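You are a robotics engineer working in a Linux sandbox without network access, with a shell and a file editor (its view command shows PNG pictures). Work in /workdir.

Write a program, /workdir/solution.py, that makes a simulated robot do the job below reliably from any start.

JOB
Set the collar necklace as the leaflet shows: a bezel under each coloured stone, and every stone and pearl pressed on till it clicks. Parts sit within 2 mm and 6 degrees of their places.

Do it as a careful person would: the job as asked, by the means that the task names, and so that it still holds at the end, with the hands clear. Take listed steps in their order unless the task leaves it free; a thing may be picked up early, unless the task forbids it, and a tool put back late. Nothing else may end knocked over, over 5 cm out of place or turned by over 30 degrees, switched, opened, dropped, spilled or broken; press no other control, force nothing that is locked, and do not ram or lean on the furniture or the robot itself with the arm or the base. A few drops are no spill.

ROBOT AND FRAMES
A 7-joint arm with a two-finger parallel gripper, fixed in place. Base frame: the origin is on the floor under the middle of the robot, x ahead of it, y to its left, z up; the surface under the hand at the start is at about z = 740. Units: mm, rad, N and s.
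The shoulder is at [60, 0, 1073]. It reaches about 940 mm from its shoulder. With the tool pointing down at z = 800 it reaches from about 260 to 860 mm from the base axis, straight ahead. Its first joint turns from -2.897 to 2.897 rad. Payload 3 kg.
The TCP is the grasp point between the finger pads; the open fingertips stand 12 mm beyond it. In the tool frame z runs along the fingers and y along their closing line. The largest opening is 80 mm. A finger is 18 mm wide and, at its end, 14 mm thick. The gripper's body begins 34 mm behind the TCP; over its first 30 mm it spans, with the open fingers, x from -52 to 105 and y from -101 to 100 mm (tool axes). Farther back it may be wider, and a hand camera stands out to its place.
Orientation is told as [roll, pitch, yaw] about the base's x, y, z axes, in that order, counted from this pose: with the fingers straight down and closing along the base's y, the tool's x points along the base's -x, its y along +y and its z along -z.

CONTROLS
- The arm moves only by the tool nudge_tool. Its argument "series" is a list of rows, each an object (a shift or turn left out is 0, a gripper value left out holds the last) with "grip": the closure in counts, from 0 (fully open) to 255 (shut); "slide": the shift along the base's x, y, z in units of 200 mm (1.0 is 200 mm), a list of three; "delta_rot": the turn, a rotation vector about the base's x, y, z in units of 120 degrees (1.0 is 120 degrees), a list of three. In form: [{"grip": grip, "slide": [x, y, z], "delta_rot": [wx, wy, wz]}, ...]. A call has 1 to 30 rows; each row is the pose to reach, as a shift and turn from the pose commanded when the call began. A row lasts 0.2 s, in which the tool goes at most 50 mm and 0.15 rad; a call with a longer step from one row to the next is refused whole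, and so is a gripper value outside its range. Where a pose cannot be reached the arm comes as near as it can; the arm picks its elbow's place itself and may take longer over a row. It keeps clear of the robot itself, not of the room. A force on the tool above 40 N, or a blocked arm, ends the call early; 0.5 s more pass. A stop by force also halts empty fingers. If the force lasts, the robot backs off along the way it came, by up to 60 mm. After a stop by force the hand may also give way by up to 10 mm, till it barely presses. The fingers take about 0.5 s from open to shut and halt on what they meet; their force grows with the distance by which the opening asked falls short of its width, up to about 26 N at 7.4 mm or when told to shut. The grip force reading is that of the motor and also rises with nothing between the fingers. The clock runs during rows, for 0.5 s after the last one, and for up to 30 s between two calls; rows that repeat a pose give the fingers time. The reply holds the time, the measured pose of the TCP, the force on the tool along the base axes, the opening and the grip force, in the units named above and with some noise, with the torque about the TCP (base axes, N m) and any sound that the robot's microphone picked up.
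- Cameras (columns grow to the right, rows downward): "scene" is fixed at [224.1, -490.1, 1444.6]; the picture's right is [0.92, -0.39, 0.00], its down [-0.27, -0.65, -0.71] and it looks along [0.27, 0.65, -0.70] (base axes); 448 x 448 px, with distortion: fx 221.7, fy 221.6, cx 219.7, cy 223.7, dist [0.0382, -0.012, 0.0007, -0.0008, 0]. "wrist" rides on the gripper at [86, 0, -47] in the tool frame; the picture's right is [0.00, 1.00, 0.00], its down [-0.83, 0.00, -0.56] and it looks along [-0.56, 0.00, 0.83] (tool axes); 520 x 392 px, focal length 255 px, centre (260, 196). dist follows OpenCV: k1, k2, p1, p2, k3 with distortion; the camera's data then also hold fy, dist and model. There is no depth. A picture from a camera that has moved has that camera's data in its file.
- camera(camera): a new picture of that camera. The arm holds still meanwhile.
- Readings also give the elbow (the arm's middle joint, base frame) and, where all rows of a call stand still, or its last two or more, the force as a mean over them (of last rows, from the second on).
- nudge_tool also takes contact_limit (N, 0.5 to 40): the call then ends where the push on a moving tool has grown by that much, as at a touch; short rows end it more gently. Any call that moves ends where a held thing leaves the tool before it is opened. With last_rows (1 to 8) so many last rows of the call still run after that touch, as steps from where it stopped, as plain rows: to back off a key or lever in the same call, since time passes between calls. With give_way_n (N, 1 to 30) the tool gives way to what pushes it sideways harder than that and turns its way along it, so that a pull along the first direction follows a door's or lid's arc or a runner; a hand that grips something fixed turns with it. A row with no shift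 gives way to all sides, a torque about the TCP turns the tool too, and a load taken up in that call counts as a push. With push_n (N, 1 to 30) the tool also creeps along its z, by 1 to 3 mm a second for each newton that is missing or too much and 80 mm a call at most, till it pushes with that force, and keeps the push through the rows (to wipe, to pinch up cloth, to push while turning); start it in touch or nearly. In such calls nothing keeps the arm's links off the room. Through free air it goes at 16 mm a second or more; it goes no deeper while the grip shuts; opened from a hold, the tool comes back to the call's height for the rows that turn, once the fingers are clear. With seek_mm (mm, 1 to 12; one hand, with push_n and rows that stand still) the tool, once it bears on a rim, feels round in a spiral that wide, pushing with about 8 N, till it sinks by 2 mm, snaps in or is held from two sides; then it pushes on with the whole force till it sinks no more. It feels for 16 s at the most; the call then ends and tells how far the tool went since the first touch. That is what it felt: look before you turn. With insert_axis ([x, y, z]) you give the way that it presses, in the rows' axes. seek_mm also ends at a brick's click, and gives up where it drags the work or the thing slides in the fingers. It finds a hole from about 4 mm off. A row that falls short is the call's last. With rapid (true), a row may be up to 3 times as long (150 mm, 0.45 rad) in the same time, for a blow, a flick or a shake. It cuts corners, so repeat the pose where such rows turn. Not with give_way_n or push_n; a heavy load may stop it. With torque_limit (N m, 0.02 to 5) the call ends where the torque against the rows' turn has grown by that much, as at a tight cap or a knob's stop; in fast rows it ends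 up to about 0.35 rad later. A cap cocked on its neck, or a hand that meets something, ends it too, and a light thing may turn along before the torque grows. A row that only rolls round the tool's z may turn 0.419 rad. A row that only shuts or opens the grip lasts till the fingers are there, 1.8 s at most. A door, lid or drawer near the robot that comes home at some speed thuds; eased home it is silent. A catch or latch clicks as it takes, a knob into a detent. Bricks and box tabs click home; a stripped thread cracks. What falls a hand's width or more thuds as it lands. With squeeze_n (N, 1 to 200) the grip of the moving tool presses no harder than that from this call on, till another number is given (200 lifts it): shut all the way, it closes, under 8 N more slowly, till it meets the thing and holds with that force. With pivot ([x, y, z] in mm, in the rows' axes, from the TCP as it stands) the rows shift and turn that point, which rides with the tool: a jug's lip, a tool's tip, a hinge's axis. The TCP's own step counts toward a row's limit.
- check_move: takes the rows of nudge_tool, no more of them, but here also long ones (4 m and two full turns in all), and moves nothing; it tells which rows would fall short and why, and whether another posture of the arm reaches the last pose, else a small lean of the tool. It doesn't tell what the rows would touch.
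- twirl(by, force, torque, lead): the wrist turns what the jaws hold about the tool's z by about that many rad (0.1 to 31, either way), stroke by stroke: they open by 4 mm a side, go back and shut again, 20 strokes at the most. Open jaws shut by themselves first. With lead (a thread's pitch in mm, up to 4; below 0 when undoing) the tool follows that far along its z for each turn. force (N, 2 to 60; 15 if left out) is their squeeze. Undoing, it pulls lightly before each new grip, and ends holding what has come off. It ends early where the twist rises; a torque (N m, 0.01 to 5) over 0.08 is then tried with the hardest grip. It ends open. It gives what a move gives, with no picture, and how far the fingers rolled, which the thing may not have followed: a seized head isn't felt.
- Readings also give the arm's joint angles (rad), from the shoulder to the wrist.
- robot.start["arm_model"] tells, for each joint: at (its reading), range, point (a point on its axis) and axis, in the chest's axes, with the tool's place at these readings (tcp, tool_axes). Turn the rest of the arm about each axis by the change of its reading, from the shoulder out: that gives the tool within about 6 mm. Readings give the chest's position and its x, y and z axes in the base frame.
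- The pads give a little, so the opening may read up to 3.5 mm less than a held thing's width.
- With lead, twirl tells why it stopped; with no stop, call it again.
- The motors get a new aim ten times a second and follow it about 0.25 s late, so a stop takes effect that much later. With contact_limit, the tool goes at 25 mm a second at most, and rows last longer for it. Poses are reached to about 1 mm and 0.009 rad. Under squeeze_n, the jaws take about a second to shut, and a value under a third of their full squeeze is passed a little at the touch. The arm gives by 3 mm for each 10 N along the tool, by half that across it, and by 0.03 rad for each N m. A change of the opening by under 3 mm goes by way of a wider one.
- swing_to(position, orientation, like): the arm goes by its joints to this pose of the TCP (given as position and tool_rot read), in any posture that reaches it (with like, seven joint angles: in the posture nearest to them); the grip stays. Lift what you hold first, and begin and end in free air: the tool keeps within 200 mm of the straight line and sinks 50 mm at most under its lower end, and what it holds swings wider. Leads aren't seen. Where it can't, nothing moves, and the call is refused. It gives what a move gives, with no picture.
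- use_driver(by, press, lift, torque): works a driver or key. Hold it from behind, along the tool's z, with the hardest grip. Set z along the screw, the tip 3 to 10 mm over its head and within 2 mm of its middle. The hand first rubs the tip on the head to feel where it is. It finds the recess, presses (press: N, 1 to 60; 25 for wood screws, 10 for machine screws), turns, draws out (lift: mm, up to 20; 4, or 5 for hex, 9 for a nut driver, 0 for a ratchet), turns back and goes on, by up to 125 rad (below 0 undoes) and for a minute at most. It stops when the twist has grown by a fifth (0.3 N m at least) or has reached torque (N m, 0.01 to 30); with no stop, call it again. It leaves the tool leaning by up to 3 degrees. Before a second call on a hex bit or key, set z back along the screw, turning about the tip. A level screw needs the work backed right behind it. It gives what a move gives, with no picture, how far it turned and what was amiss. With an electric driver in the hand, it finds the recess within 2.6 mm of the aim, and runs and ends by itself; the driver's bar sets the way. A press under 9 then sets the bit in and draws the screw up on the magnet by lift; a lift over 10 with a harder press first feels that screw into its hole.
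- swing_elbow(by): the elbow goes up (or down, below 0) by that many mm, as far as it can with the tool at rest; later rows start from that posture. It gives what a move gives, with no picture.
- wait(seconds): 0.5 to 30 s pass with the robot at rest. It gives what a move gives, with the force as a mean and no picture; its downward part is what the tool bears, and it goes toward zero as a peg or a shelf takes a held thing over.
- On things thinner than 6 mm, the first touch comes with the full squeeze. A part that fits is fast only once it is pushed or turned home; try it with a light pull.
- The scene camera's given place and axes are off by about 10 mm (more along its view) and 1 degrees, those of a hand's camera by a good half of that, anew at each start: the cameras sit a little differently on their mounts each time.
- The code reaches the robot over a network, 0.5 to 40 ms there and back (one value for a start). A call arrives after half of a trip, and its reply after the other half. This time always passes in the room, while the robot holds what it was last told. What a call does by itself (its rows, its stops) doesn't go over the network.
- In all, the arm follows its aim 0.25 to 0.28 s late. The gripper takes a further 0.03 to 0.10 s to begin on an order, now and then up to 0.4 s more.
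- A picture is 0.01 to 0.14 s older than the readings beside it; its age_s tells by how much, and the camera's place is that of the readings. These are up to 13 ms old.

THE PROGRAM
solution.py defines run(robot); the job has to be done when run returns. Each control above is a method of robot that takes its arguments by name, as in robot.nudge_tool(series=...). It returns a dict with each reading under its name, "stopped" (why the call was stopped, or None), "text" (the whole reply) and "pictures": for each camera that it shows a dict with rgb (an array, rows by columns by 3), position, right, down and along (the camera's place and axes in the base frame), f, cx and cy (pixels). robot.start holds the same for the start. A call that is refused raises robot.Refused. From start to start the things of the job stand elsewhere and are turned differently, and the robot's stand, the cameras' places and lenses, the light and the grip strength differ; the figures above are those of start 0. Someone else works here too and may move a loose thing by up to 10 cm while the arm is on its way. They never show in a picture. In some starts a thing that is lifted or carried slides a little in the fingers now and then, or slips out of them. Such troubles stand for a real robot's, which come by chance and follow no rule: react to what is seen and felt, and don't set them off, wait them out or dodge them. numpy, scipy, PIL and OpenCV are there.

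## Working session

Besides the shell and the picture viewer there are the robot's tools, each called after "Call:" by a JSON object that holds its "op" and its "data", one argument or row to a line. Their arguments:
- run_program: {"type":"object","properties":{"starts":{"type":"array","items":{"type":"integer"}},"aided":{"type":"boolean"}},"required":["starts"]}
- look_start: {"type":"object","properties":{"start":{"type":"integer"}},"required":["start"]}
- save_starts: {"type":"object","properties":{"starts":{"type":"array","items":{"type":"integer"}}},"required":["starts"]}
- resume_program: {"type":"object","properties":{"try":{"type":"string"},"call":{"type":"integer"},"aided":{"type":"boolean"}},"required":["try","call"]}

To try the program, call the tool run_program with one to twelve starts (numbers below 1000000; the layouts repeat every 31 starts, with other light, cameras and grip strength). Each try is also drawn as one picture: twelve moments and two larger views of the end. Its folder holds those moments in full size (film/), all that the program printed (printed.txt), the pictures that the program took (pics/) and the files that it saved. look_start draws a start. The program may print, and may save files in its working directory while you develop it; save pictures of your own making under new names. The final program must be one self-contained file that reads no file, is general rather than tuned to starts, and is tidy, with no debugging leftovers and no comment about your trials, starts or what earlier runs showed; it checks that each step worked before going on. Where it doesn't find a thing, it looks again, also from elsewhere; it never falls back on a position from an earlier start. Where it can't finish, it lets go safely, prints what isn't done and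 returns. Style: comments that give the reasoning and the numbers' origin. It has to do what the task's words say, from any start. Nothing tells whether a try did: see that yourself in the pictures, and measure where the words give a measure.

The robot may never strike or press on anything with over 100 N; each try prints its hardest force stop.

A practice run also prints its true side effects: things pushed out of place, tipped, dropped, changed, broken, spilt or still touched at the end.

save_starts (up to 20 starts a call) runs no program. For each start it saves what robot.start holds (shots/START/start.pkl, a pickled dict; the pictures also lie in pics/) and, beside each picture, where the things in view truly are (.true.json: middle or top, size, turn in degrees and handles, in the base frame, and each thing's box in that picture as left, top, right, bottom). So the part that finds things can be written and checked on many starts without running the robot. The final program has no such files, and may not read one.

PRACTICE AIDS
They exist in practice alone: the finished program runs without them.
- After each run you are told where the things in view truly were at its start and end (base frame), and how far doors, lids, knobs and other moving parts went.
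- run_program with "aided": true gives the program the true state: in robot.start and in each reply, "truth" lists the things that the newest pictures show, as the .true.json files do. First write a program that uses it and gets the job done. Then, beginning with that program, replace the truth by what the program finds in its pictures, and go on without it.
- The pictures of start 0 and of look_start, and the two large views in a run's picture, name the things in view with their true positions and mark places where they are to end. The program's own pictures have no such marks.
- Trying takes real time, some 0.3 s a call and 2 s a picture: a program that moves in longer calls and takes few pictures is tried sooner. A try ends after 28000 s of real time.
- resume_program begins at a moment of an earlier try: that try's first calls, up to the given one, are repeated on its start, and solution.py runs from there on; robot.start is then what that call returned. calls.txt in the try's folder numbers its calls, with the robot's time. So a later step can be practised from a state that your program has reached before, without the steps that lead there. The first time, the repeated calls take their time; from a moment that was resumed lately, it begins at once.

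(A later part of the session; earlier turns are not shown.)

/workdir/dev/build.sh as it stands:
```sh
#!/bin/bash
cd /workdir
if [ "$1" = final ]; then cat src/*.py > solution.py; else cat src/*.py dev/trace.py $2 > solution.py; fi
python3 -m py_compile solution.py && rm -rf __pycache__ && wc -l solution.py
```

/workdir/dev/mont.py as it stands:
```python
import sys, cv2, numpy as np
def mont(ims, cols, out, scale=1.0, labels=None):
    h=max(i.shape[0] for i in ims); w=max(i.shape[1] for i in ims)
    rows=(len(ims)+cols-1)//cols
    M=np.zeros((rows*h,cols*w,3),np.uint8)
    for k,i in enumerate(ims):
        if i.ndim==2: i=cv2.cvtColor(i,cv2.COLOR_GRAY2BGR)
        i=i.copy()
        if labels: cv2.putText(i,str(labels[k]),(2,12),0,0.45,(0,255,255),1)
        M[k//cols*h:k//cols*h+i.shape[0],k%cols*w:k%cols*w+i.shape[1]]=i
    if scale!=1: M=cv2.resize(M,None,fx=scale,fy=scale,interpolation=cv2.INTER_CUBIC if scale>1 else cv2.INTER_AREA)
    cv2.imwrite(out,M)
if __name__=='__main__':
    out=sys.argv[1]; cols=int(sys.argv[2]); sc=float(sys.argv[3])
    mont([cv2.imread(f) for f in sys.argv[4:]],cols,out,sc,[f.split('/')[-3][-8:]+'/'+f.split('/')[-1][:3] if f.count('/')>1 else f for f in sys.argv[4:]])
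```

Call:
{"op": "run_program", "data": {
  "starts": [16,17,18,19,20,21,22,23,24,25,26,27],
  "aided": false
}}

```text
start 16: the program ran to its end; ended at 553 s after 429 calls; force stops 0; side effects: none; picture: runs/024_start16/film.png
truly, at the start (base frame, mm): bezel middle [802.0, 205.0, 744.0], turned -23.0 degrees; bezel middle [683.0, 243.0, 750.0], turned 28.0 degrees; bezel middle [286.0, 742.0, 750.0], turned 73.0 degrees; large bezel middle [615.0, 154.0, 749.0], turned -5.0 degrees; bezel middle [718.0, 112.0, 744.0], turned 129.0 degrees; bezel middle [392.0, 722.0, 744.0], turned -50.0 degrees; bezel middle [848.0, 304.0, 744.0], turned -106.0 degrees; snap stone middle [156.0, 593.0, 749.0], turned 11.0 degrees; snap stone middle [112.0, 645.0, 749.0], turned 53.0 degrees; large snap stone middle [719.0, 332.0, 755.0], turned -37.0 degrees; snap stone middle [650.0, 202.0, 755.0], turned 125.0 degrees; snap stone middle [245.0, 508.0, 749.0], turned -73.0 degrees; snap stone middle [755.0, 230.0, 752.0], turned -89.0 degrees; snap pearl middle [567.0, 194.0, 747.0], turned -45.0 degrees; snap pearl middle [284.0, 795.0, 747.0], turned 138.0 degrees; bead board middle [643.0, 276.0, 743.0], turned -45.0 degrees
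truly, at the end (base frame, mm): bezel middle [372.0, 535.0, 770.0], turned -22.0 degrees; bezel middle [366.0, 494.0, 770.0], turned 28.0 degrees; bezel middle [516.0, 393.0, 770.0], turned 64.0 degrees; large bezel middle [399.0, 419.0, 770.0], turned -34.0 degrees; bezel middle [433.0, 396.0, 770.0], turned -151.0 degrees; bezel middle [475.0, 387.0, 770.0], turned -50.0 degrees; bezel middle [375.0, 453.0, 770.0], turned 175.0 degrees; snap stone middle [516.0, 393.0, 778.0], turned 134.0 degrees; snap stone middle [366.0, 494.0, 778.0], turned 21.0 degrees; snap stone middle [375.0, 453.0, 778.0], turned 77.0 degrees; large snap stone middle [399.0, 418.0, 779.0], turned -35.0 degrees; snap stone middle [434.0, 395.0, 778.0], turned 84.0 degrees; snap stone middle [474.0, 386.0, 778.0], turned -83.0 degrees; snap stone middle [372.0, 535.0, 778.0], turned -86.0 degrees; snap pearl middle [440.0, 427.0, 776.0], turned -6.0 degrees; snap pearl middle [490.0, 419.0, 776.0], turned 126.0 degrees
18 of 18 parts are set.

start 17: the program ran to its end; ended at 455 s after 365 calls; force stops 0; side effects: none; picture: runs/024_start17/film.png
truly, at the start (base frame, mm): bezel middle [428.0, -97.0, 747.0], turned 76.0 degrees; bezel middle [613.0, -98.0, 750.0], turned 79.0 degrees; bezel middle [557.0, 490.0, 750.0], turned 25.0 degrees; large bezel middle [552.0, -130.0, 750.0], turned -50.0 degrees; bezel middle [699.0, -92.0, 744.0], turned 53.0 degrees; bezel middle [520.0, 549.0, 748.0], turned 179.0 degrees; bezel middle [479.0, -10.0, 748.0], turned -133.0 degrees; snap stone middle [481.0, 504.0, 755.0], turned -41.0 degrees; snap stone middle [484.0, 427.0, 755.0], turned -111.0 degrees; snap stone middle [522.0, 604.0, 749.0], turned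 -163.0 degrees; large snap stone middle [645.0, -54.0, 755.0], turned 8.0 degrees; snap stone middle [571.0, -26.0, 755.0], turned -179.0 degrees; snap stone middle [431.0, 529.0, 749.0], turned -99.0 degrees; snap pearl middle [682.0, -189.0, 747.0], turned -116.0 degrees; snap pearl middle [686.0, 390.0, 747.0], turned -165.0 degrees; snap pearl middle [405.0, 478.0, 747.0], turned 92.0 degrees
truly, at the end (base frame, mm): bezel middle [486.0, 123.0, 770.0], turned 155.0 degrees; bezel middle [509.0, 88.0, 770.0], turned 78.0 degrees; bezel middle [543.0, 63.0, 770.0], turned -25.0 degrees; large bezel middle [478.0, 164.0, 770.0], turned -50.0 degrees; bezel middle [542.0, 266.0, 770.0], turned 103.0 degrees; bezel middle [508.0, 241.0, 770.0], turned 116.0 degrees; bezel middle [486.0, 205.0, 770.0], turned -122.0 degrees; snap stone middle [542.0, 63.0, 778.0], turned -41.0 degrees; snap stone middle [508.0, 88.0, 778.0], turned -120.0 degrees; snap stone middle [485.0, 205.0, 778.0], turned -133.0 degrees; large snap stone middle [478.0, 164.0, 779.0], turned 7.0 degrees; snap stone middle [486.0, 123.0, 778.0], turned 141.0 degrees; snap stone middle [507.0, 241.0, 778.0], turned -100.0 degrees; snap stone middle [541.0, 266.0, 778.0], turned 131.0 degrees; snap pearl middle [513.0, 141.0, 776.0], turned -121.0 degrees; snap pearl middle [543.0, 100.0, 776.0], turned -114.0 degrees
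18 of 18 parts are set.

start 18: the program ran to its end; ended at 453 s after 362 calls; force stops 0; side effects: none; picture: runs/024_start18/film.png
truly, at the start (base frame, mm): bezel middle [382.0, 175.0, 750.0], turned 131.0 degrees; bezel middle [656.0, 255.0, 744.0], turned -43.0 degrees; bezel middle [78.0, 716.0, 748.0], turned 172.0 degrees; large bezel middle [501.0, 335.0, 748.0], turned 54.0 degrees; bezel middle [684.0, 200.0, 744.0], turned -124.0 degrees; bezel middle [171.0, 737.0, 744.0], turned -136.0 degrees; bezel middle [560.0, 50.0, 744.0], turned 39.0 degrees; snap stone middle [133.0, 498.0, 755.0], turned -44.0 degrees; snap stone middle [216.0, 291.0, 749.0], turned -95.0 degrees; snap stone middle [132.0, 578.0, 755.0], turned -41.0 degrees; large snap stone middle [601.0, 114.0, 749.0], turned -76.0 degrees; snap stone middle [412.0, 232.0, 755.0], turned -132.0 degrees; snap stone middle [98.0, 465.0, 755.0], turned -68.0 degrees; snap stone middle [458.0, 83.0, 755.0], turned 95.0 degrees; snap pearl middle [425.0, 162.0, 753.0], turned 164.0 degrees; snap pearl middle [-61.0, 669.0, 747.0], turned -93.0 degrees
truly, at the end (base frame, mm): bezel middle [374.0, 322.0, 770.0], turned 92.0 degrees; bezel middle [225.0, 423.0, 770.0], turned -43.0 degrees; bezel middle [230.0, 464.0, 770.0], turned 152.0 degrees; large bezel middle [258.0, 348.0, 770.0], turned -5.0 degrees; bezel middle [233.0, 382.0, 770.0], turned 157.0 degrees; bezel middle [333.0, 316.0, 770.0], turned -137.0 degrees; bezel middle [292.0, 325.0, 770.0], turned 119.0 degrees; snap stone middle [374.0, 322.0, 778.0], turned -43.0 degrees; snap stone middle [333.0, 315.0, 778.0], turned -96.0 degrees; snap stone middle [234.0, 382.0, 778.0], turned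 0.0 degrees; large snap stone middle [257.0, 348.0, 779.0], turned -75.0 degrees; snap stone middle [292.0, 324.0, 778.0], turned -162.0 degrees; snap stone middle [224.0, 423.0, 778.0], turned -57.0 degrees; snap stone middle [230.0, 464.0, 778.0], turned 95.0 degrees; snap pearl middle [299.0, 357.0, 776.0], turned 161.0 degrees; snap pearl middle [257.0, 439.0, 776.0], turned -143.0 degrees
18 of 18 parts are set.

start 19: the program ran to its end; ended at 542 s after 406 calls; force stops 0; side effects: none; picture: runs/024_start19/film.png
truly, at the start (base frame, mm): bezel middle [637.0, 62.0, 744.0], turned -131.0 degrees; bezel middle [570.0, 83.0, 744.0], turned 5.0 degrees; bezel middle [101.0, 565.0, 744.0], turned 155.0 degrees; large bezel middle [484.0, 187.0, 744.0], turned -60.0 degrees; bezel middle [651.0, 127.0, 750.0], turned 72.0 degrees; bezel middle [351.0, 728.0, 744.0], turned -106.0 degrees; bezel middle [692.0, 326.0, 750.0], turned 53.0 degrees; snap stone middle [233.0, 510.0, 755.0], turned -10.0 degrees; snap stone middle [276.0, 358.0, 749.0], turned -175.0 degrees; snap stone middle [196.0, 549.0, 755.0], turned -152.0 degrees; large snap stone middle [799.0, 205.0, 753.0], turned -60.0 degrees; snap stone middle [740.0, 86.0, 749.0], turned -107.0 degrees; snap stone middle [276.0, 472.0, 755.0], turned -173.0 degrees; snap stone middle [763.0, 238.0, 755.0], turned -28.0 degrees; snap pearl middle [530.0, 252.0, 747.0], turned 27.0 degrees; snap pearl middle [197.0, 449.0, 747.0], turned 147.0 degrees
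truly, at the end (base frame, mm): bezel middle [376.0, 382.0, 770.0], turned 148.0 degrees; bezel middle [475.0, 316.0, 770.0], turned 7.0 degrees; bezel middle [516.0, 322.0, 770.0], turned 105.0 degrees; large bezel middle [399.0, 347.0, 770.0], turned -62.0 degrees; bezel middle [434.0, 324.0, 770.0], turned 31.0 degrees; bezel middle [366.0, 423.0, 770.0], turned -85.0 degrees; bezel middle [372.0, 464.0, 770.0], turned 89.0 degrees; snap stone middle [516.0, 322.0, 778.0], turned -10.0 degrees; snap stone middle [475.0, 315.0, 778.0], turned -174.0 degrees; snap stone middle [434.0, 324.0, 778.0], turned 169.0 degrees; large snap stone middle [399.0, 347.0, 779.0], turned -59.0 degrees; snap stone middle [375.0, 382.0, 778.0], turned -85.0 degrees; snap stone middle [366.0, 422.0, 778.0], turned -163.0 degrees; snap stone middle [372.0, 464.0, 778.0], turned -27.0 degrees; snap pearl middle [441.0, 356.0, 776.0], turned 122.0 degrees; snap pearl middle [398.0, 439.0, 776.0], turned 100.0 degrees
teal stone for stud 4: the part slipped out of the fingers
18 of 18 parts are set.

start 20: the program ran to its end; ended at 529 s after 409 calls; force stops 0; side effects: none; picture: runs/024_start20/film.png
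truly, at the start (base frame, mm): bezel middle [750.0, 241.0, 744.0], turned 156.0 degrees; bezel middle [599.0, 447.0, 744.0], turned -66.0 degrees; bezel middle [157.0, 771.0, 750.0], turned -17.0 degrees; large bezel middle [432.0, 288.0, 749.0], turned 47.0 degrees; bezel middle [595.0, 262.0, 750.0], turned 127.0 degrees; bezel middle [74.0, 736.0, 744.0], turned -41.0 degrees; bezel middle [638.0, 118.0, 744.0], turned 111.0 degrees; snap stone middle [59.0, 643.0, 755.0], turned 106.0 degrees; snap stone middle [62.0, 585.0, 749.0], turned -24.0 degrees; snap stone middle [27.0, 709.0, 749.0], turned -66.0 degrees; large snap stone middle [539.0, 154.0, 753.0], turned -122.0 degrees; snap stone middle [652.0, 322.0, 755.0], turned 22.0 degrees; snap stone middle [-9.0, 658.0, 749.0], turned 122.0 degrees; snap stone middle [468.0, 199.0, 749.0], turned -136.0 degrees; snap pearl middle [598.0, 116.0, 747.0], turned -143.0 degrees; snap pearl middle [270.0, 806.0, 747.0], turned 61.0 degrees
truly, at the end (base frame, mm): bezel middle [301.0, 535.0, 770.0], turned -154.0 degrees; bezel middle [404.0, 387.0, 770.0], turned -66.0 degrees; bezel middle [446.0, 393.0, 770.0], turned -97.0 degrees; large bezel middle [328.0, 419.0, 770.0], turned 37.0 degrees; bezel middle [363.0, 396.0, 770.0], turned -153.0 degrees; bezel middle [295.0, 494.0, 770.0], turned -101.0 degrees; bezel middle [304.0, 453.0, 770.0], turned 32.0 degrees; snap stone middle [445.0, 393.0, 778.0], turned 107.0 degrees; snap stone middle [404.0, 386.0, 778.0], turned -35.0 degrees; snap stone middle [304.0, 453.0, 778.0], turned -33.0 degrees; large snap stone middle [328.0, 418.0, 779.0], turned -143.0 degrees; snap stone middle [363.0, 395.0, 778.0], turned -18.0 degrees; snap stone middle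 [295.0, 494.0, 778.0], turned 132.0 degrees; snap stone middle [301.0, 535.0, 778.0], turned -135.0 degrees; snap pearl middle [370.0, 427.0, 776.0], turned -176.0 degrees; snap pearl middle [328.0, 510.0, 776.0], turned 11.0 degrees
18 of 18 parts are set.

start 21: the program ran to its end; ended at 541 s after 427 calls; force stops 0; side effects: none; picture: runs/024_start21/film.png
truly, at the start (base frame, mm): bezel middle [718.0, -169.0, 750.0], turned -123.0 degrees; bezel middle [510.0, -314.0, 744.0], turned -174.0 degrees; bezel middle [655.0, 181.0, 748.0], turned 110.0 degrees; large bezel middle [783.0, -406.0, 744.0], turned -114.0 degrees; bezel middle [586.0, -370.0, 748.0], turned 13.0 degrees; bezel middle [512.0, 283.0, 744.0], turned -110.0 degrees; bezel middle [548.0, -163.0, 750.0], turned 83.0 degrees; snap stone middle [631.0, 301.0, 755.0], turned 36.0 degrees; snap stone middle [579.0, 362.0, 755.0], turned -26.0 degrees; snap stone middle [662.0, 439.0, 749.0], turned 1.0 degrees; large snap stone middle [792.0, -288.0, 749.0], turned 55.0 degrees; snap stone middle [513.0, -44.0, 749.0], turned -153.0 degrees; snap stone middle [575.0, 225.0, 755.0], turned 3.0 degrees; snap stone middle [640.0, -196.0, 755.0], turned -60.0 degrees; snap pearl middle [521.0, 360.0, 747.0], turned -52.0 degrees; snap pearl middle [785.0, 428.0, 747.0], turned 170.0 degrees
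truly, at the end (base frame, mm): bezel middle [587.0, -27.0, 770.0], turned -42.0 degrees; bezel middle [609.0, -62.0, 770.0], turned -174.0 degrees; bezel middle [642.0, 115.0, 770.0], turned 170.0 degrees; large bezel middle [578.0, 13.0, 770.0], turned -103.0 degrees; bezel middle [586.0, 55.0, 770.0], turned -27.0 degrees; bezel middle [608.0, 91.0, 770.0], turned -95.0 degrees; bezel middle [643.0, -87.0, 770.0], turned 32.0 degrees; snap stone middle [642.0, -87.0, 778.0], turned 36.0 degrees; snap stone middle [608.0, 90.0, 778.0], turned -17.0 degrees; snap stone middle [585.0, 55.0, 778.0], turned 41.0 degrees; large snap stone middle [578.0, 14.0, 779.0], turned 56.0 degrees; snap stone middle [586.0, -27.0, 778.0], turned 170.0 degrees; snap stone middle [609.0, -62.0, 778.0], turned -7.0 degrees; snap stone middle [641.0, 115.0, 778.0], turned -61.0 degrees; snap pearl middle [614.0, -9.0, 776.0], turned -132.0 degrees; snap pearl middle [613.0, 37.0, 776.0], turned -51.0 degrees
18 of 18 parts are set.

start 22: the program ran to its end; ended at 717 s after 504 calls; force stops 0; side effects: none; picture: runs/024_start22/film.png
truly, at the start (base frame, mm): bezel middle [576.0, 360.0, 750.0], turned -66.0 degrees; bezel middle [614.0, 182.0, 750.0], turned 168.0 degrees; bezel middle [35.0, 660.0, 748.0], turned 36.0 degrees; large bezel middle [688.0, 404.0, 744.0], turned 14.0 degrees; bezel middle [670.0, 142.0, 744.0], turned 37.0 degrees; bezel middle [74.0, 630.0, 750.0], turned -120.0 degrees; bezel middle [706.0, 305.0, 747.0], turned 18.0 degrees; snap stone middle [275.0, 772.0, 749.0], turned 56.0 degrees; snap stone middle [214.0, 585.0, 755.0], turned -132.0 degrees; snap stone middle [143.0, 744.0, 755.0], turned -63.0 degrees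; large snap stone middle [494.0, 196.0, 753.0], turned -100.0 degrees; snap stone middle [433.0, 243.0, 749.0], turned -4.0 degrees; snap stone middle [187.0, 730.0, 755.0], turned -118.0 degrees; snap stone middle [534.0, 119.0, 749.0], turned 93.0 degrees; snap pearl middle [749.0, 344.0, 747.0], turned -100.0 degrees; snap pearl middle [245.0, 820.0, 747.0], turned 157.0 degrees
truly, at the end (base frame, mm): bezel middle [305.0, 452.0, 770.0], turned -145.0 degrees; bezel middle [404.0, 387.0, 770.0], turned 168.0 degrees; bezel middle [446.0, 393.0, 770.0], turned -34.0 degrees; large bezel middle [328.0, 419.0, 770.0], turned -18.0 degrees; bezel middle [363.0, 396.0, 770.0], turned 107.0 degrees; bezel middle [295.0, 493.0, 770.0], turned -120.0 degrees; bezel middle [301.0, 535.0, 770.0], turned 68.0 degrees; snap stone middle [445.0, 393.0, 778.0], turned 56.0 degrees; snap stone middle [404.0, 386.0, 778.0], turned -132.0 degrees; snap stone middle [363.0, 395.0, 778.0], turned -92.0 degrees; large snap stone middle [328.0, 418.0, 779.0], turned -89.0 degrees; snap stone middle [304.0, 453.0, 778.0], turned 36.0 degrees; snap stone middle [295.0, 493.0, 778.0], turned -108.0 degrees; snap stone middle [301.0, 535.0, 778.0], turned 93.0 degrees; snap pearl middle [370.0, 427.0, 776.0], turned -150.0 degrees; snap pearl middle [336.0, 460.0, 776.0], turned 156.0 degrees
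silver bezel for stud 0: it is no longer there
18 of 18 parts are set.

start 23: the program ran to its end; ended at 456 s after 374 calls; force stops 0; side effects: none; picture: runs/024_start23/film.png
truly, at the start (base frame, mm): bezel middle [497.0, 272.0, 750.0], turned 173.0 degrees; bezel middle [525.0, 223.0, 750.0], turned -134.0 degrees; bezel middle [256.0, 768.0, 744.0], turned -80.0 degrees; large bezel middle [456.0, 159.0, 747.0], turned 54.0 degrees; bezel middle [679.0, 243.0, 750.0], turned -14.0 degrees; bezel middle [178.0, 631.0, 750.0], turned -94.0 degrees; bezel middle [622.0, 31.0, 744.0], turned -172.0 degrees; snap stone middle [287.0, 701.0, 749.0], turned -105.0 degrees; snap stone middle [121.0, 688.0, 752.0], turned -158.0 degrees; snap stone middle [280.0, 619.0, 755.0], turned -25.0 degrees; large snap stone middle [719.0, 141.0, 749.0], turned -102.0 degrees; snap stone middle [386.0, 199.0, 749.0], turned 68.0 degrees; snap stone middle [169.0, 405.0, 749.0], turned -39.0 degrees; snap stone middle [642.0, 341.0, 749.0], turned 65.0 degrees; snap pearl middle [586.0, 296.0, 753.0], turned -55.0 degrees; snap pearl middle [75.0, 644.0, 749.0], turned 32.0 degrees
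truly, at the end (base frame, mm): bezel middle [445.0, 323.0, 770.0], turned -127.0 degrees; bezel middle [404.0, 316.0, 770.0], turned -134.0 degrees; bezel middle [301.0, 464.0, 770.0], turned -20.0 degrees; large bezel middle [329.0, 347.0, 770.0], turned 13.0 degrees; bezel middle [363.0, 325.0, 770.0], turned 66.0 degrees; bezel middle [295.0, 423.0, 770.0], turned -94.0 degrees; bezel middle [305.0, 382.0, 770.0], turned 109.0 degrees; snap stone middle [301.0, 464.0, 778.0], turned -94.0 degrees; snap stone middle [295.0, 422.0, 778.0], turned -159.0 degrees; snap stone middle [305.0, 382.0, 778.0], turned 25.0 degrees; large snap stone middle [328.0, 348.0, 779.0], turned -100.0 degrees; snap stone middle [363.0, 324.0, 778.0], turned 39.0 degrees; snap stone middle [404.0, 315.0, 778.0], turned -48.0 degrees; snap stone middle [445.0, 322.0, 778.0], turned 65.0 degrees; snap pearl middle [370.0, 356.0, 776.0], turned -58.0 degrees; snap pearl middle [328.0, 439.0, 776.0], turned 69.0 degrees
red stone for stud 3: it is no longer there
18 of 18 parts are set.

start 24: the program ran to its end; ended at 798 s after 514 calls; force stops 0; side effects: none; picture: runs/024_start24/film.png
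truly, at the start (base frame, mm): bezel middle [637.0, 343.0, 750.0], turned 0.0 degrees; bezel middle [607.0, 265.0, 750.0], turned 120.0 degrees; bezel middle [286.0, 708.0, 750.0], turned 83.0 degrees; large bezel middle [688.0, 103.0, 744.0], turned -50.0 degrees; bezel middle [513.0, 291.0, 750.0], turned -109.0 degrees; bezel middle [772.0, 302.0, 748.0], turned 49.0 degrees; snap stone middle [341.0, 730.0, 755.0], turned -166.0 degrees; snap stone middle [249.0, 544.0, 755.0], turned 32.0 degrees; snap stone middle [370.0, 613.0, 752.0], turned -69.0 degrees; large snap stone middle [523.0, 225.0, 749.0], turned -33.0 degrees; snap stone middle [722.0, 144.0, 749.0], turned -114.0 degrees; snap stone middle [673.0, 407.0, 751.0], turned 72.0 degrees; snap pearl middle [830.0, 257.0, 747.0], turned 34.0 degrees; snap pearl middle [116.0, 611.0, 747.0], turned -14.0 degrees; collar necklace middle [451.0, 472.0, 769.0], turned -45.0 degrees; setting block middle [453.0, 474.0, 756.0], turned -45.0 degrees
truly, at the end (base frame, mm): bezel middle [375.0, 453.0, 770.0], turned -70.0 degrees; bezel middle [474.0, 387.0, 770.0], turned 120.0 degrees; bezel middle [516.0, 393.0, 770.0], turned 33.0 degrees; large bezel middle [400.0, 418.0, 770.0], turned -49.0 degrees; bezel middle [434.0, 396.0, 770.0], turned -68.0 degrees; bezel middle [326.0, 833.0, 744.0], turned 84.0 degrees; bezel middle [372.0, 535.0, 770.0], turned 96.0 degrees; snap stone middle [372.0, 535.0, 778.0], turned -167.0 degrees; snap stone middle [474.0, 386.0, 778.0], turned 32.0 degrees; snap stone middle [434.0, 395.0, 778.0], turned -66.0 degrees; large snap stone middle [399.0, 418.0, 779.0], turned -31.0 degrees; snap stone middle [375.0, 453.0, 778.0], turned -74.0 degrees; snap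 stone middle [170.0, 707.0, 755.0], turned 112.0 degrees; snap stone middle [516.0, 393.0, 778.0], turned 71.0 degrees; snap pearl middle [440.0, 427.0, 776.0], turned 34.0 degrees; snap pearl middle [407.0, 460.0, 776.0], turned -20.0 degrees
truly, parts that move: white carton back bottom flap turns from 90 (shut) to 0 (open) degrees: 0 at the start, 0 to 0 on the way, 0 at the end; white carton front bottom flap turns from 90 (shut) to 0 (open) degrees: 0 at the start, 0 to 0 on the way, 0 at the end; white carton left bottom flap turns from 90 (shut) to 0 (open) degrees: 0 at the start, 0 to 0 on the way, 0 at the end
gold bezel for stud 5: the fingers can't take it where it lies
gold bezel for stud 5: the hand can't get at it
gold bezel for stud 5: the fingers can't take it where it lies
gold bezel for stud 5: the hand can't get at it
gold bezel for stud 5: the fingers can't take it where it lies
gold bezel for stud 5: the hand can't get at it
gold bezel for stud 5: the fingers can't take it where it lies
gold bezel for stud 5: the hand can't get at it
gold bezel for stud 5: the fingers can't take it where it lies
gold bezel for stud 5: the hand can't get at it
gold bezel for stud 5: the fingers can't take it where it lies
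gold bezel for stud 5: the hand can't get at it
gold bezel for stud 5: the fingers can't take it where it lies
gold bezel for stud 5: the hand can't get at it
gold bezel for stud 5: the fingers can't take it where it lies
gold bezel for stud 5: the hand can't get at it
gold bezel for stud 5: the fingers can't take it where it lies
gold bezel for stud 5: the hand can't get at it
gold bezel for stud 5: the fingers can't take it where it lies
gold bezel for stud 5: the hand can't get at it
gold bezel for stud 5: the fingers can't take it where it lies
gold bezel for stud 5: the hand can't get at it
gold bezel for stud 5: the fingers can't take it where it lies
gold bezel for stud 5: the hand can't get at it
gold bezel for stud 5: the fingers can't take it where it lies
gold bezel for stud 5: the hand can't get at it
gold bezel for stud 5: the fingers can't take it where it lies
gold bezel for stud 5: the hand can't get at it
gold bezel for stud 5: the fingers can't take it where it lies
gold bezel for stud 5: the hand can't get at it
gold bezel for stud 5: the fingers can't take it where it lies
gold bezel for stud 5: the hand can't get at it
Not done: gold bezel on stud 5.
Not done: orange stone on stud 5.
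16 of 18 parts are set.

start 25: the program ran to its end; ended at 743 s after 503 calls; force stops 0; side effects: none; picture: runs/024_start25/film.png
truly, at the start (base frame, mm): bezel middle [541.0, 365.0, 750.0], turned 127.0 degrees; bezel middle [614.0, 238.0, 750.0], turned -70.0 degrees; bezel middle [106.0, 833.0, 744.0], turned -94.0 degrees; large bezel middle [620.0, 96.0, 744.0], turned -170.0 degrees; bezel middle [450.0, 116.0, 744.0], turned -158.0 degrees; bezel middle [181.0, 521.0, 750.0], turned -123.0 degrees; bezel middle [434.0, 283.0, 750.0], turned 12.0 degrees; snap stone middle [37.0, 756.0, 749.0], turned 129.0 degrees; snap stone middle [85.0, 612.0, 755.0], turned 172.0 degrees; snap stone middle [72.0, 670.0, 755.0], turned 134.0 degrees; large snap stone middle [400.0, 203.0, 749.0], turned 111.0 degrees; snap stone middle [477.0, 227.0, 755.0], turned -72.0 degrees; snap stone middle [247.0, 621.0, 755.0], turned -68.0 degrees; snap stone middle [350.0, 238.0, 749.0], turned -65.0 degrees; snap pearl middle [754.0, 250.0, 747.0], turned 44.0 degrees; snap pearl middle [135.0, 785.0, 747.0], turned 100.0 degrees
truly, at the end (base frame, mm): bezel middle [327.0, 360.0, 770.0], turned -153.0 degrees; bezel middle [260.0, 459.0, 770.0], turned -70.0 degrees; bezel middle [49.0, 872.0, 744.0], turned -93.0 degrees; large bezel middle [293.0, 384.0, 770.0], turned 150.0 degrees; bezel middle [269.0, 418.0, 770.0], turned 122.0 degrees; bezel middle [368.0, 351.0, 770.0], turned -123.0 degrees; bezel middle [410.0, 357.0, 770.0], turned 13.0 degrees; snap stone middle [37.0, 756.0, 749.0], turned 129.0 degrees; snap stone middle [260.0, 458.0, 778.0], turned -178.0 degrees; snap stone middle [269.0, 417.0, 778.0], turned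 174.0 degrees; large snap stone middle [293.0, 383.0, 779.0], turned 115.0 degrees; snap stone middle [328.0, 360.0, 778.0], turned -109.0 degrees; snap stone middle [368.0, 351.0, 778.0], turned -77.0 degrees; snap stone middle [410.0, 357.0, 778.0], turned -64.0 degrees; snap pearl middle [292.0, 474.0, 776.0], turned 45.0 degrees; snap pearl middle [301.0, 425.0, 776.0], turned 119.0 degrees
silver bezel for stud 6: it is no longer there
silver bezel for stud 6: the arm doesn't get there
silver bezel for stud 6: the arm doesn't get there
silver bezel for stud 6: the arm doesn't get there
silver bezel for stud 6: the arm doesn't get there
silver bezel for stud 6: the silver bezel is not where it was seen
silver bezel for stud 6: the silver bezel is not where it was seen
silver bezel for stud 6: the silver bezel is not where it was seen
silver bezel for stud 6: the silver bezel is not where it was seen
silver bezel for stud 6: the arm doesn't get there
silver bezel for stud 6: the arm doesn't get there
silver bezel for stud 6: the arm doesn't get there
silver bezel for stud 6: the arm doesn't get there
silver bezel for stud 6: the arm doesn't get there
silver bezel for stud 6: the arm doesn't get there
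silver bezel for stud 6: the arm doesn't get there
Not done: silver bezel on stud 6.
Not done: purple stone on stud 6.
16 of 18 parts are set.

start 26: the program ran to its end; ended at 517 s after 398 calls; force stops 0; side effects: none; picture: runs/024_start26/film.png
truly, at the start (base frame, mm): bezel middle [533.0, 62.0, 744.0], turned -76.0 degrees; bezel middle [408.0, 164.0, 744.0], turned 30.0 degrees; bezel middle [164.0, 706.0, 750.0], turned 172.0 degrees; large bezel middle [585.0, 347.0, 750.0], turned 161.0 degrees; bezel middle [758.0, 203.0, 744.0], turned -112.0 degrees; bezel middle [55.0, 608.0, 748.0], turned -152.0 degrees; bezel middle [650.0, 57.0, 744.0], turned 5.0 degrees; snap stone middle [158.0, 429.0, 749.0], turned 152.0 degrees; snap stone middle [205.0, 809.0, 749.0], turned -72.0 degrees; snap stone middle [264.0, 731.0, 749.0], turned 132.0 degrees; large snap stone middle [316.0, 266.0, 749.0], turned 52.0 degrees; snap stone middle [553.0, 283.0, 755.0], turned 7.0 degrees; snap stone middle [120.0, 763.0, 749.0], turned -15.0 degrees; snap stone middle [698.0, 319.0, 749.0], turned 84.0 degrees; snap pearl middle [509.0, 488.0, 747.0], turned 57.0 degrees; snap pearl middle [151.0, 624.0, 753.0], turned -3.0 degrees
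truly, at the end (base frame, mm): bezel middle [364.0, 325.0, 770.0], turned 5.0 degrees; bezel middle [404.0, 316.0, 770.0], turned 30.0 degrees; bezel middle [446.0, 322.0, 770.0], turned 111.0 degrees; large bezel middle [329.0, 348.0, 770.0], turned 65.0 degrees; bezel middle [301.0, 464.0, 770.0], turned -62.0 degrees; bezel middle [295.0, 423.0, 770.0], turned -152.0 degrees; bezel middle [305.0, 382.0, 770.0], turned -71.0 degrees; snap stone middle [445.0, 322.0, 778.0], turned 152.0 degrees; snap stone middle [295.0, 423.0, 778.0], turned -71.0 degrees; snap stone middle [305.0, 382.0, 778.0], turned 102.0 degrees; large snap stone middle [328.0, 348.0, 779.0], turned 52.0 degrees; snap stone middle [363.0, 324.0, 778.0], turned -22.0 degrees; snap stone middle [404.0, 315.0, 778.0], turned -16.0 degrees; snap stone middle [301.0, 464.0, 778.0], turned 84.0 degrees; snap pearl middle [328.0, 439.0, 776.0], turned 7.0 degrees; snap pearl middle [337.0, 389.0, 776.0], turned -3.0 degrees
large gold bezel for stud 3: it is no longer there
18 of 18 parts are set.

start 27: the program ran to its end; ended at 556 s after 400 calls; force stops 0; side effects: none; picture: runs/024_start27/film.png
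truly, at the start (base frame, mm): bezel middle [462.0, -429.0, 744.0], turned 156.0 degrees; bezel middle [554.0, 355.0, 747.0], turned -100.0 degrees; large bezel middle [730.0, -287.0, 744.0], turned 60.0 degrees; bezel middle [609.0, -284.0, 750.0], turned -150.0 degrees; bezel middle [749.0, 288.0, 744.0], turned 157.0 degrees; bezel middle [542.0, -292.0, 750.0], turned -20.0 degrees; snap stone middle [608.0, 342.0, 755.0], turned 62.0 degrees; snap stone middle [648.0, 247.0, 755.0], turned -164.0 degrees; snap stone middle [489.0, 145.0, 752.0], turned 9.0 degrees; large snap stone middle [477.0, -265.0, 749.0], turned -144.0 degrees; snap stone middle [686.0, 333.0, 755.0], turned -37.0 degrees; snap stone middle [475.0, -365.0, 749.0], turned 120.0 degrees; snap pearl middle [611.0, 389.0, 747.0], turned -2.0 degrees; snap pearl middle [728.0, 400.0, 747.0], turned 125.0 degrees; snap pearl middle [586.0, 225.0, 753.0], turned -127.0 degrees; bead board middle [600.0, 240.0, 743.0], turned -90.0 degrees
truly, at the end (base frame, mm): bezel middle [591.0, 65.0, 770.0], turned 100.0 degrees; bezel middle [558.0, 40.0, 770.0], turned 156.0 degrees; bezel middle [536.0, -78.0, 770.0], turned -147.0 degrees; large bezel middle [528.0, -37.0, 770.0], turned 60.0 degrees; bezel middle [536.0, 4.0, 770.0], turned 131.0 degrees; bezel middle [559.0, -113.0, 770.0], turned 157.0 degrees; bezel middle [592.0, -137.0, 770.0], turned -70.0 degrees; snap stone middle [591.0, 65.0, 778.0], turned 63.0 degrees; snap stone middle [559.0, -113.0, 778.0], turned -174.0 degrees; snap stone middle [536.0, -77.0, 778.0], turned -36.0 degrees; large snap stone middle [528.0, -36.0, 779.0], turned -143.0 degrees; snap stone middle [535.0, 5.0, 778.0], turned -2.0 degrees; snap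 stone middle [557.0, 40.0, 778.0], turned -26.0 degrees; snap stone middle [593.0, -137.0, 778.0], turned 119.0 degrees; snap pearl middle [564.0, -60.0, 776.0], turned 131.0 degrees; snap pearl middle [563.0, -13.0, 776.0], turned -1.0 degrees
silver bezel for stud 0: the collar is not where it was
18 of 18 parts are set.
```

View /workdir/runs/024_start24/film.png

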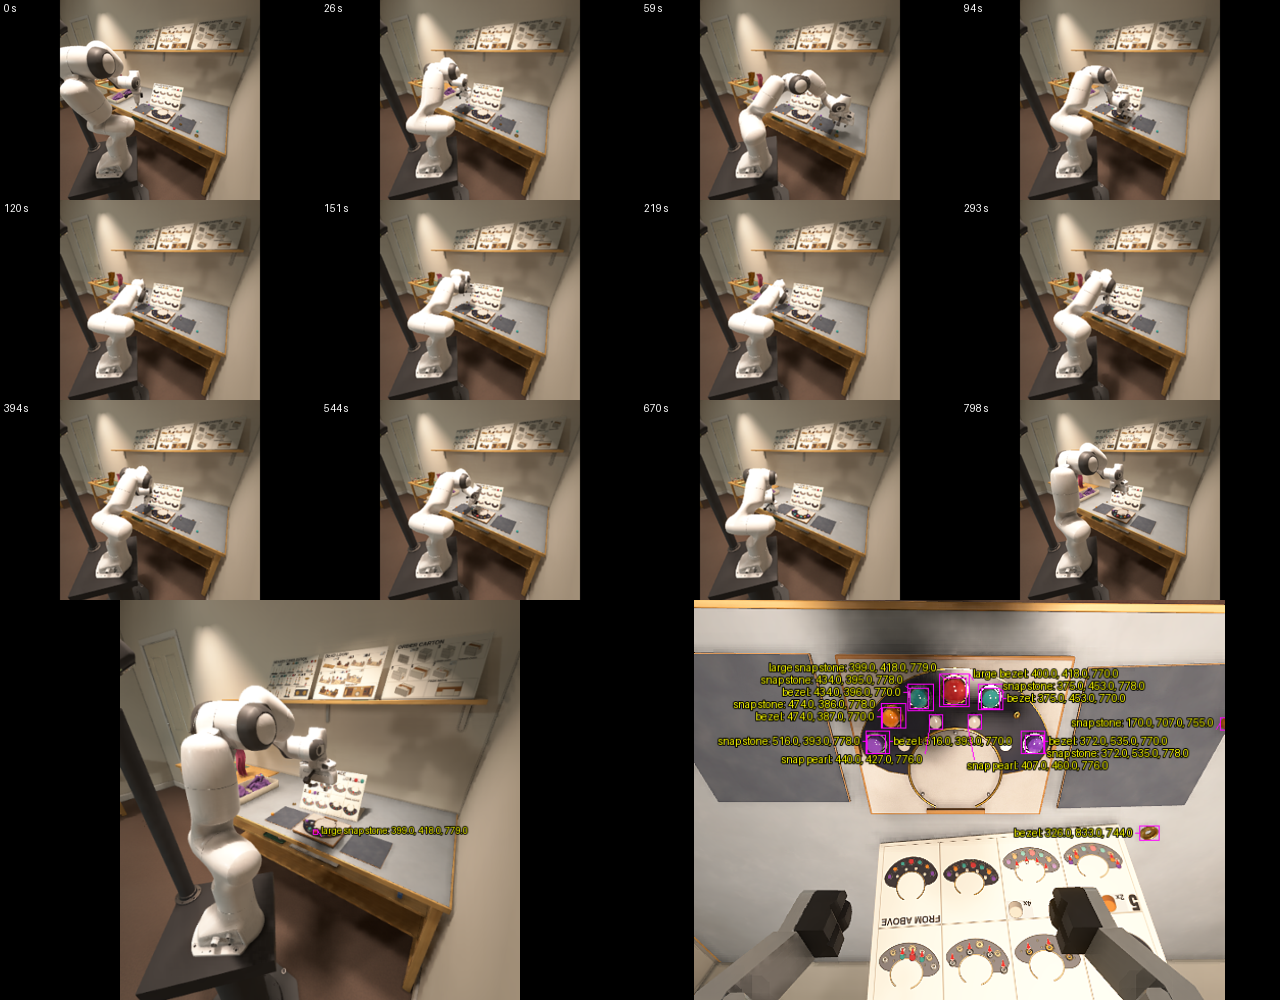

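View /workdir/runs/024_start25/film.png

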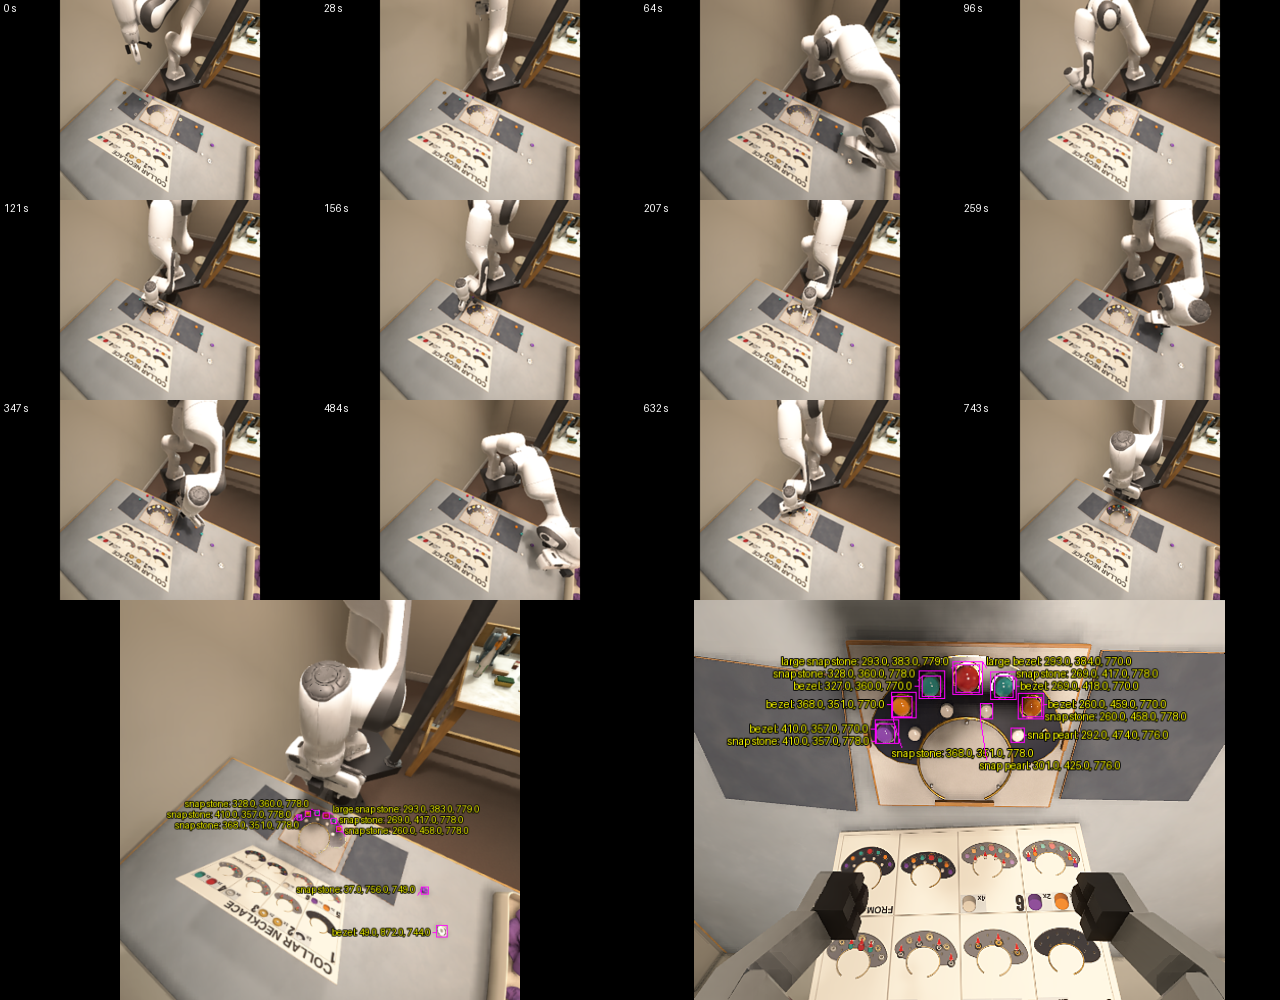

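```bash
cd /workdir; ls runs/024_start24 runs/024_start24/pics | head -40; ls runs/024_start24/pics | wc -l; cat dev/trace.py dev/load.py; sed -n 1,30p runs/024_start25/calls.txt
```

```text
runs/024_start24:
calls.txt
film
film.png
pics
printed.txt
solution.py

runs/024_start24/pics:
000_scene.json
000_scene.png
000_wrist.json
000_wrist.png
006_wrist.json
006_wrist.png
008_wrist.json
008_wrist.png
011_wrist.json
011_wrist.png
013_wrist.json
013_wrist.png
015_wrist.json
015_wrist.png
018_wrist.json
018_wrist.png
020_wrist.json
020_wrist.png
022_wrist.json
022_wrist.png
025_wrist.json
025_wrist.png
027_wrist.json
027_wrist.png
029_wrist.json
029_wrist.png
032_wrist.json
032_wrist.png
034_wrist.json
034_wrist.png
037_wrist.json
278


# ---- development tracing ----
import pickle, time, traceback, functools
_L=open('log.txt','w',buffering=1); _S=dict(job=None,n=0,views=[],truth=[],all={})
np.set_printoptions(suppress=True,linewidth=200,legacy='1.25')
def _t(): return _S['job'].arm.reading.get('t',0) if _S['job'] else 0
def _log(*a): print(f"[{_S['n']:4d} {_t():6.1f}]",*a,file=_L)
def _loc(p):
    J=_S['job']; return (J.collar.to_local(p) if J.collar else np.array(p)).round(1).tolist()
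def _isp(t): return 'snap' in t['name'] or 'bezel' in t['name']
def _near(p):
    T=[t for t in _S['truth'] if _isp(t)]
    if not T: return ''
    t=min(T,key=lambda t:np.linalg.norm(np.array(t['centre'])-p)); d=np.array(t['centre'])-p
    return f"TRUE {t['name']} d={d.round(1).tolist()} tilt={t['tilt']} z={t['foot_top_z']}"
def _p(p): return f"{p.kind} {_loc(p.centre)} tilt {p.tilt/DEG:.0f} sc {p.score:.2f} {_near(p.centre)}"
def _pose(P): return f"{_loc(P.position)} yaw {(P.yaw-_S['job'].collar.yaw)/DEG:.0f} lean {P.lean/DEG:.0f}"
def _h(h): return f"off {h.offset.round(1).tolist()} axis {h.axis.round(2).tolist()} true={h.is_true}"
_drop=lambda *a:None
class _Robot:
    def __init__(s,r): s._r=r; s.start=r.start; s.Refused=r.Refused
    def __getattr__(s,k):
        def f(**kw):
            try: r=_drop(s._r,k,kw) or getattr(s._r,k)(**kw); _S['n']+=1
            except s.Refused as e: _log('REFUSED',k,e); raise
            if r.get('truth') is not None: _S['truth']=r['truth']
            o={a:b for a,b in kw.items() if a!='series'}
            if k=='nudge_tool' and (r['stopped'] or o or r.get('heard')):
                _log('   call',o,'pos',_loc(r['position']),'F',r['wrist_force'],'w',r['grip_width'],r['grasp_force'],'heard',r.get('heard'),'|',str(r['stopped'])[:150].replace('the force on the tool changed by as much as was asked; the commanded pose now lies on the row\'s line, as far along as the tool got','CONTACT'))
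            if k=='camera': _S['pic']=r['pictures']['wrist']
            return r
        return f
def _wrap(owner,name,before=None,after=None):
    g=globals(); f=g[name] if owner is None else getattr(owner,name)
    def w(*a,**k):
        if before: before(*a,**k)
        t0=time.process_time(); r=f(*a,**k); _S['dt']=time.process_time()-t0
        if after: after(r,*a,**k)
        return r
    if owner is None: g[name]=w
    else: setattr(owner,name,w)
def _look(v,arm):
    J=_S['job']; v.n=_S['n']; p=dict(_S['pic']); p['rgb']=cv2.imencode('.png',v.rgb)[1]
    _S['views'].append(dict(n=_S['n'],pic=p,hand=v.hand,truth=_S['truth'],mount=arm.mount.copy(),by=[f.name for f in traceback.extract_stack() if f.name not in('w','_look')][-4:],
        collar=J.collar and np.r_[J.collar.origin,J.collar.yaw],done=list(J.done),hold=J.hold and (J.hold.kind,J.hold.offset,J.hold.axis,J.hold.width)))
_wrap(Arm,'look',after=_look)
def _called(r,arm,poses,o):
    _S.setdefault('calls',[]).append(dict(n=_S['n'],t=_t(),aim=arm.aim.position,yaw=arm.aim.yaw,lean=arm.aim.lean,pos=arm.position,axes=arm.axes,rows=np.array([p.position for p in poses]),o=o,stopped=arm.reading['stopped'],q=arm.reading['joint angles'],by=[f.name for f in traceback.extract_stack() if f.name not in('w','_called','move','travel')][-2:]))
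    e=np.linalg.norm(arm.position-arm.aim.position)
    if 'out of reach' in arm.reading['text']: _log('   SHORT',[l for l in arm.reading['text'].split('\n') if 'out of reach' in l],arm.reading['joint angles'])
    if e>6 and not o: _log('   OFF AIM',round(e,1),_loc(arm.position),arm.reading['joint angles'])
_wrap(Arm,'call',after=_called)
_wrap(Job,'__init__',after=lambda r,s,a:_S.update(job=s))
_wrap(Job,'calibrate',after=lambda r,s:_log('calibrated',s.arm.mount[:3].round(1),s.collar.origin.round(2),round(s.collar.yaw/DEG,2)))
_wrap(None,'find_leaflet',after=lambda r,*a:_log('leaflet',_loc(r[0].origin),round(r[1],2)))
_wrap(None,'find_board',after=lambda r,*a:_log('board',_loc(r[0].origin),round(r[1],2)))
_wrap(None,'fixed_things',after=lambda r,c,b,l:_S.update(frames=[np.r_[f.origin,f.yaw] for f in b+[l]]))
def _surveyed(r,s,v):
    _log('survey',len(s.loose),'cpu',round(_S['dt']))
    keep=_S['truth']; _S['truth']=list({tuple(t['centre']):t for v in _S['views'][-12:] for t in v['truth']}.values())
    for p in sorted(s.loose,key=lambda p:p.kind): _log('    ',_p(p))
    _S['truth']=keep
_wrap(Job,'survey',after=_surveyed)
_wrap(Job,'attempt',before=lambda s,k,n:_log('==',k,n))
_wrap(Job,'inspect',after=lambda r,s,p,d,sl,h,*b,**k:_log('  inspect',_loc(p),d,len(r),'cpu',round(_S['dt'],1),[(q.kind,round(q.score,2),round(q.tilt/DEG)) for q in s.loose if np.abs(q.centre-p).max()<h+16]))
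_wrap(Job,'study',after=lambda r,s,p,v:_log('  study',_p(r),len(v)))
_wrap(None,'plan_grasp',after=lambda r,*a,**k:_log('  grasp',k and 'FINE' or '',r and (_pose(r[0]),round(r[1]-r[2],1))))
_wrap(Job,'pick',after=lambda r,s,*a:_log('  holds',s.arm.opening,_h(s.hold)))
def _over(J,stud):
    _log('  over',_near(J.arm.position+J.arm.axes@J.hold.offset))
_wrap(Job,'check_over',before=_over)
_wrap(None,'fit_collar',after=lambda r,v,c,*a:_log('  collar',round(r[0],2),c.to_local(r[1].origin).round(1)[:2],round((r[1].yaw-c.yaw)/DEG,2)))
_wrap(None,'plan_drag',after=lambda r,*a:_log('  drag',round(_S['dt'],1),r and (_pose(r[0]),(r[1]@_S['job'].collar.axes).round())))
_wrap(None,'plan_set_down',after=lambda r,*a:_log('  set down',r and _pose(r[0])))
def _pressed(r,s,seat):
    home=s.hold.position_for(seat.foot,s.arm.axes); _log('  pressed',r,'off',(s.arm.position-home).round(1).tolist(),_pose(s.arm.aim),_near(seat.centre))
_wrap(Job,'press',after=_pressed)
def _isset(r,s,seat,views):
    q=refined(seat,views,(0.6,3),(0.25,1.5)); _log('  flat',r,(q.centre-seat.centre).round(1).tolist(),_p(q))
_wrap(Job,'lies_flat',after=_isset)
_wrap(Arm,'untwist',before=lambda a,p:_S.update(q=a.reading['joint angles']),after=lambda r,a,p:_log('  untwist',_S['q'],'->',a.reading['joint angles'],'err',(a.position-p.position).round(1),a.reading['stopped']))
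_print=print
def print(*a,**k):
    _print(*a,**k)
    if 'file' not in k: _log('!!',*a)
_run=run
def run(robot):
    t0=time.time()
    try: _run(_Robot(robot))
    except Exception: _log(traceback.format_exc()); _print(traceback.format_exc()[-600:])
    pickle.dump(dict(views=_S['views'],frames=_S.get('frames'),calls=_S.get('calls')),open('views.pkl','wb')); _print('wall',round(time.time()-t0),'sim',_t())
import os,pickle,glob,time,sys
sys.path.insert(0,'/workdir/dev')
from mont import mont
for _f in sorted(glob.glob('/workdir/src/*.py')): exec(compile(open(_f).read(),_f,'exec'))
np.set_printoptions(suppress=True,linewidth=170)
def load(path):
    D=pickle.load(open(path,'rb')); V=[]
    for l in D['log']:
        v=View(l['pic'],D['mount'],l['hand']); v.tag=l['tag']; v.truth=l['truth']; v.target=l.get('target'); V.append(v)
    return V,Frame(*D['collar'])
def bgr(v): return np.ascontiguousarray(v.rgb[:,:,::-1])
def data(s):
    p,mount,c=pickle.load(open('/workdir/dev/'+os.environ.get('CAL','cal.pkl'),'rb'))[s]
    V,_=load('/workdir/'+p)
    for v in V: v.set_mount(mount)
    return V,Frame(*c)
STARTS=(0,1,2,3,4,5,6,7,8,9,12,14,15)
def true_parts(V):
    P={}
    for v in V:
        for t in v.truth:
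            if 'snap' in t['name'] or 'bezel' in t['name']: P[tuple(t['centre'])]=t
    return list(P.values())
def run_views(d):
    D=pickle.load(open(f'/workdir/runs/{d}/views.pkl','rb')); V={}
    for l in D['views']:
        p=dict(l['pic']); p['rgb']=cv2.imdecode(p['rgb'],1); v=View(p,l['mount'],l['hand']); v.__dict__.update({k:l[k] for k in ('n','truth','by','done','hold','mount')}); v.collar=None if l['collar'] is None else Frame(*l['collar']); V[l['n']]=v
    F=[Frame(*f) for f in D['frames']]; C=[v.collar for v in V.values() if 'survey' in v.by][-1]
    return V,fixed_things(C,F[:-1],F[-1]),D['calls']
def crop(v,c,half=45,k=3): return cv2.resize(cv2.getRectSubPix(bgr(v),(2*half,2*half),tuple(map(float,v.project(np.array(c,float))))),None,fx=k,fy=k,interpolation=cv2.INTER_CUBIC)
1 2.0 s nudge_tool
2 4.3 s nudge_tool
3 6.3 s swing_to
4 7.2 s nudge_tool
5 7.2 s camera
6 8.7 s nudge_tool
7 11.8 s nudge_tool
8 13.5 s swing_to
9 14.4 s nudge_tool
10 14.4 s camera
11 15.9 s nudge_tool
12 19.6 s nudge_tool
13 22.1 s swing_to
14 23.0 s nudge_tool
15 23.0 s camera
16 24.5 s nudge_tool
17 28.0 s nudge_tool
18 30.2 s swing_to
19 31.1 s nudge_tool
20 31.1 s camera
21 32.6 s nudge_tool
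22 38.5 s nudge_tool
23 40.1 s swing_to
24 41.0 s nudge_tool
25 41.0 s camera
26 43.6 s nudge_tool
27 43.6 s camera
28 46.2 s nudge_tool
29 46.2 s camera
30 48.0 s nudge_tool
```

```bash
cd /workdir; cp -r src /tmp/src_024; cp solution.py /tmp/solution_024.py; dev/build.sh; cat dev/sub.py dev/seg.sh dev/tr.sh; ls src dev
```

```text
1844 solution.py
import os; os.chdir('/workdir')
def sub(f,a,b):
    import glob
    f=f if '/' in f else glob.glob(f'src/{f}*')[0]
    s=open(f).read(); assert s.count(a)==1,(f,a,s.count(a)); open(f,'w').write(s.replace(a,b))
#!/bin/bash
# seg.sh run from to
awk -v a=$2 -v b=$3 '{n=substr($0,2,4)+0} n>=a && n<=b' /workdir/runs/$1/log.txt | sed -e "s/{'contact_limit': \([0-9]*\)}/cl\1/" -e "s/{'push_n'[^}]*}/SEEK/" -e 's/ heard None//' -e 's/| None//' -e 's/stopped in row/row/' -e 's/, /,/g' -e 's/^\[ *\([0-9]*\) *[0-9.]*\]/\1/' | cut -c1-${4:-190}
#!/bin/bash
for d in "$@"; do echo "== $d"; grep '!!\|DROP' /workdir/runs/$d/log.txt | grep -v 'slipped' | awk '{printf "%s ", substr($0,2,4)+0; print substr($0,15,70)}' | sed 's/!! //; s/ for stud//' | uniq -f1 | tr '\n' ';' | cut -c1-1300; echo; done
dev:
X0.npy
base.py
boards.py
build.sh
cal.pkl
cal1.py
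cal2.pkl
cal2.py
cal3.py
collect.py
ends.py
err.py
final.py
finds.py
fit1.py
fit2.py
frames.pkl
load.py
mc.py
mkresume.py
mont.py
plan.py
plan2.py
recal.py
recal2.py
seg.sh
stress.py
stud.py
sub.py
surv.py
t_coarse.py
tr.sh
trace.py
tune.py
twist.py
x0.npy

src:
00_doc.py
10_geometry.py
20_collar.py
30_bench.py
40_parts.py
50_arm.py
55_routes.py
60_grips.py
70_workplace.py
80_job.py
```

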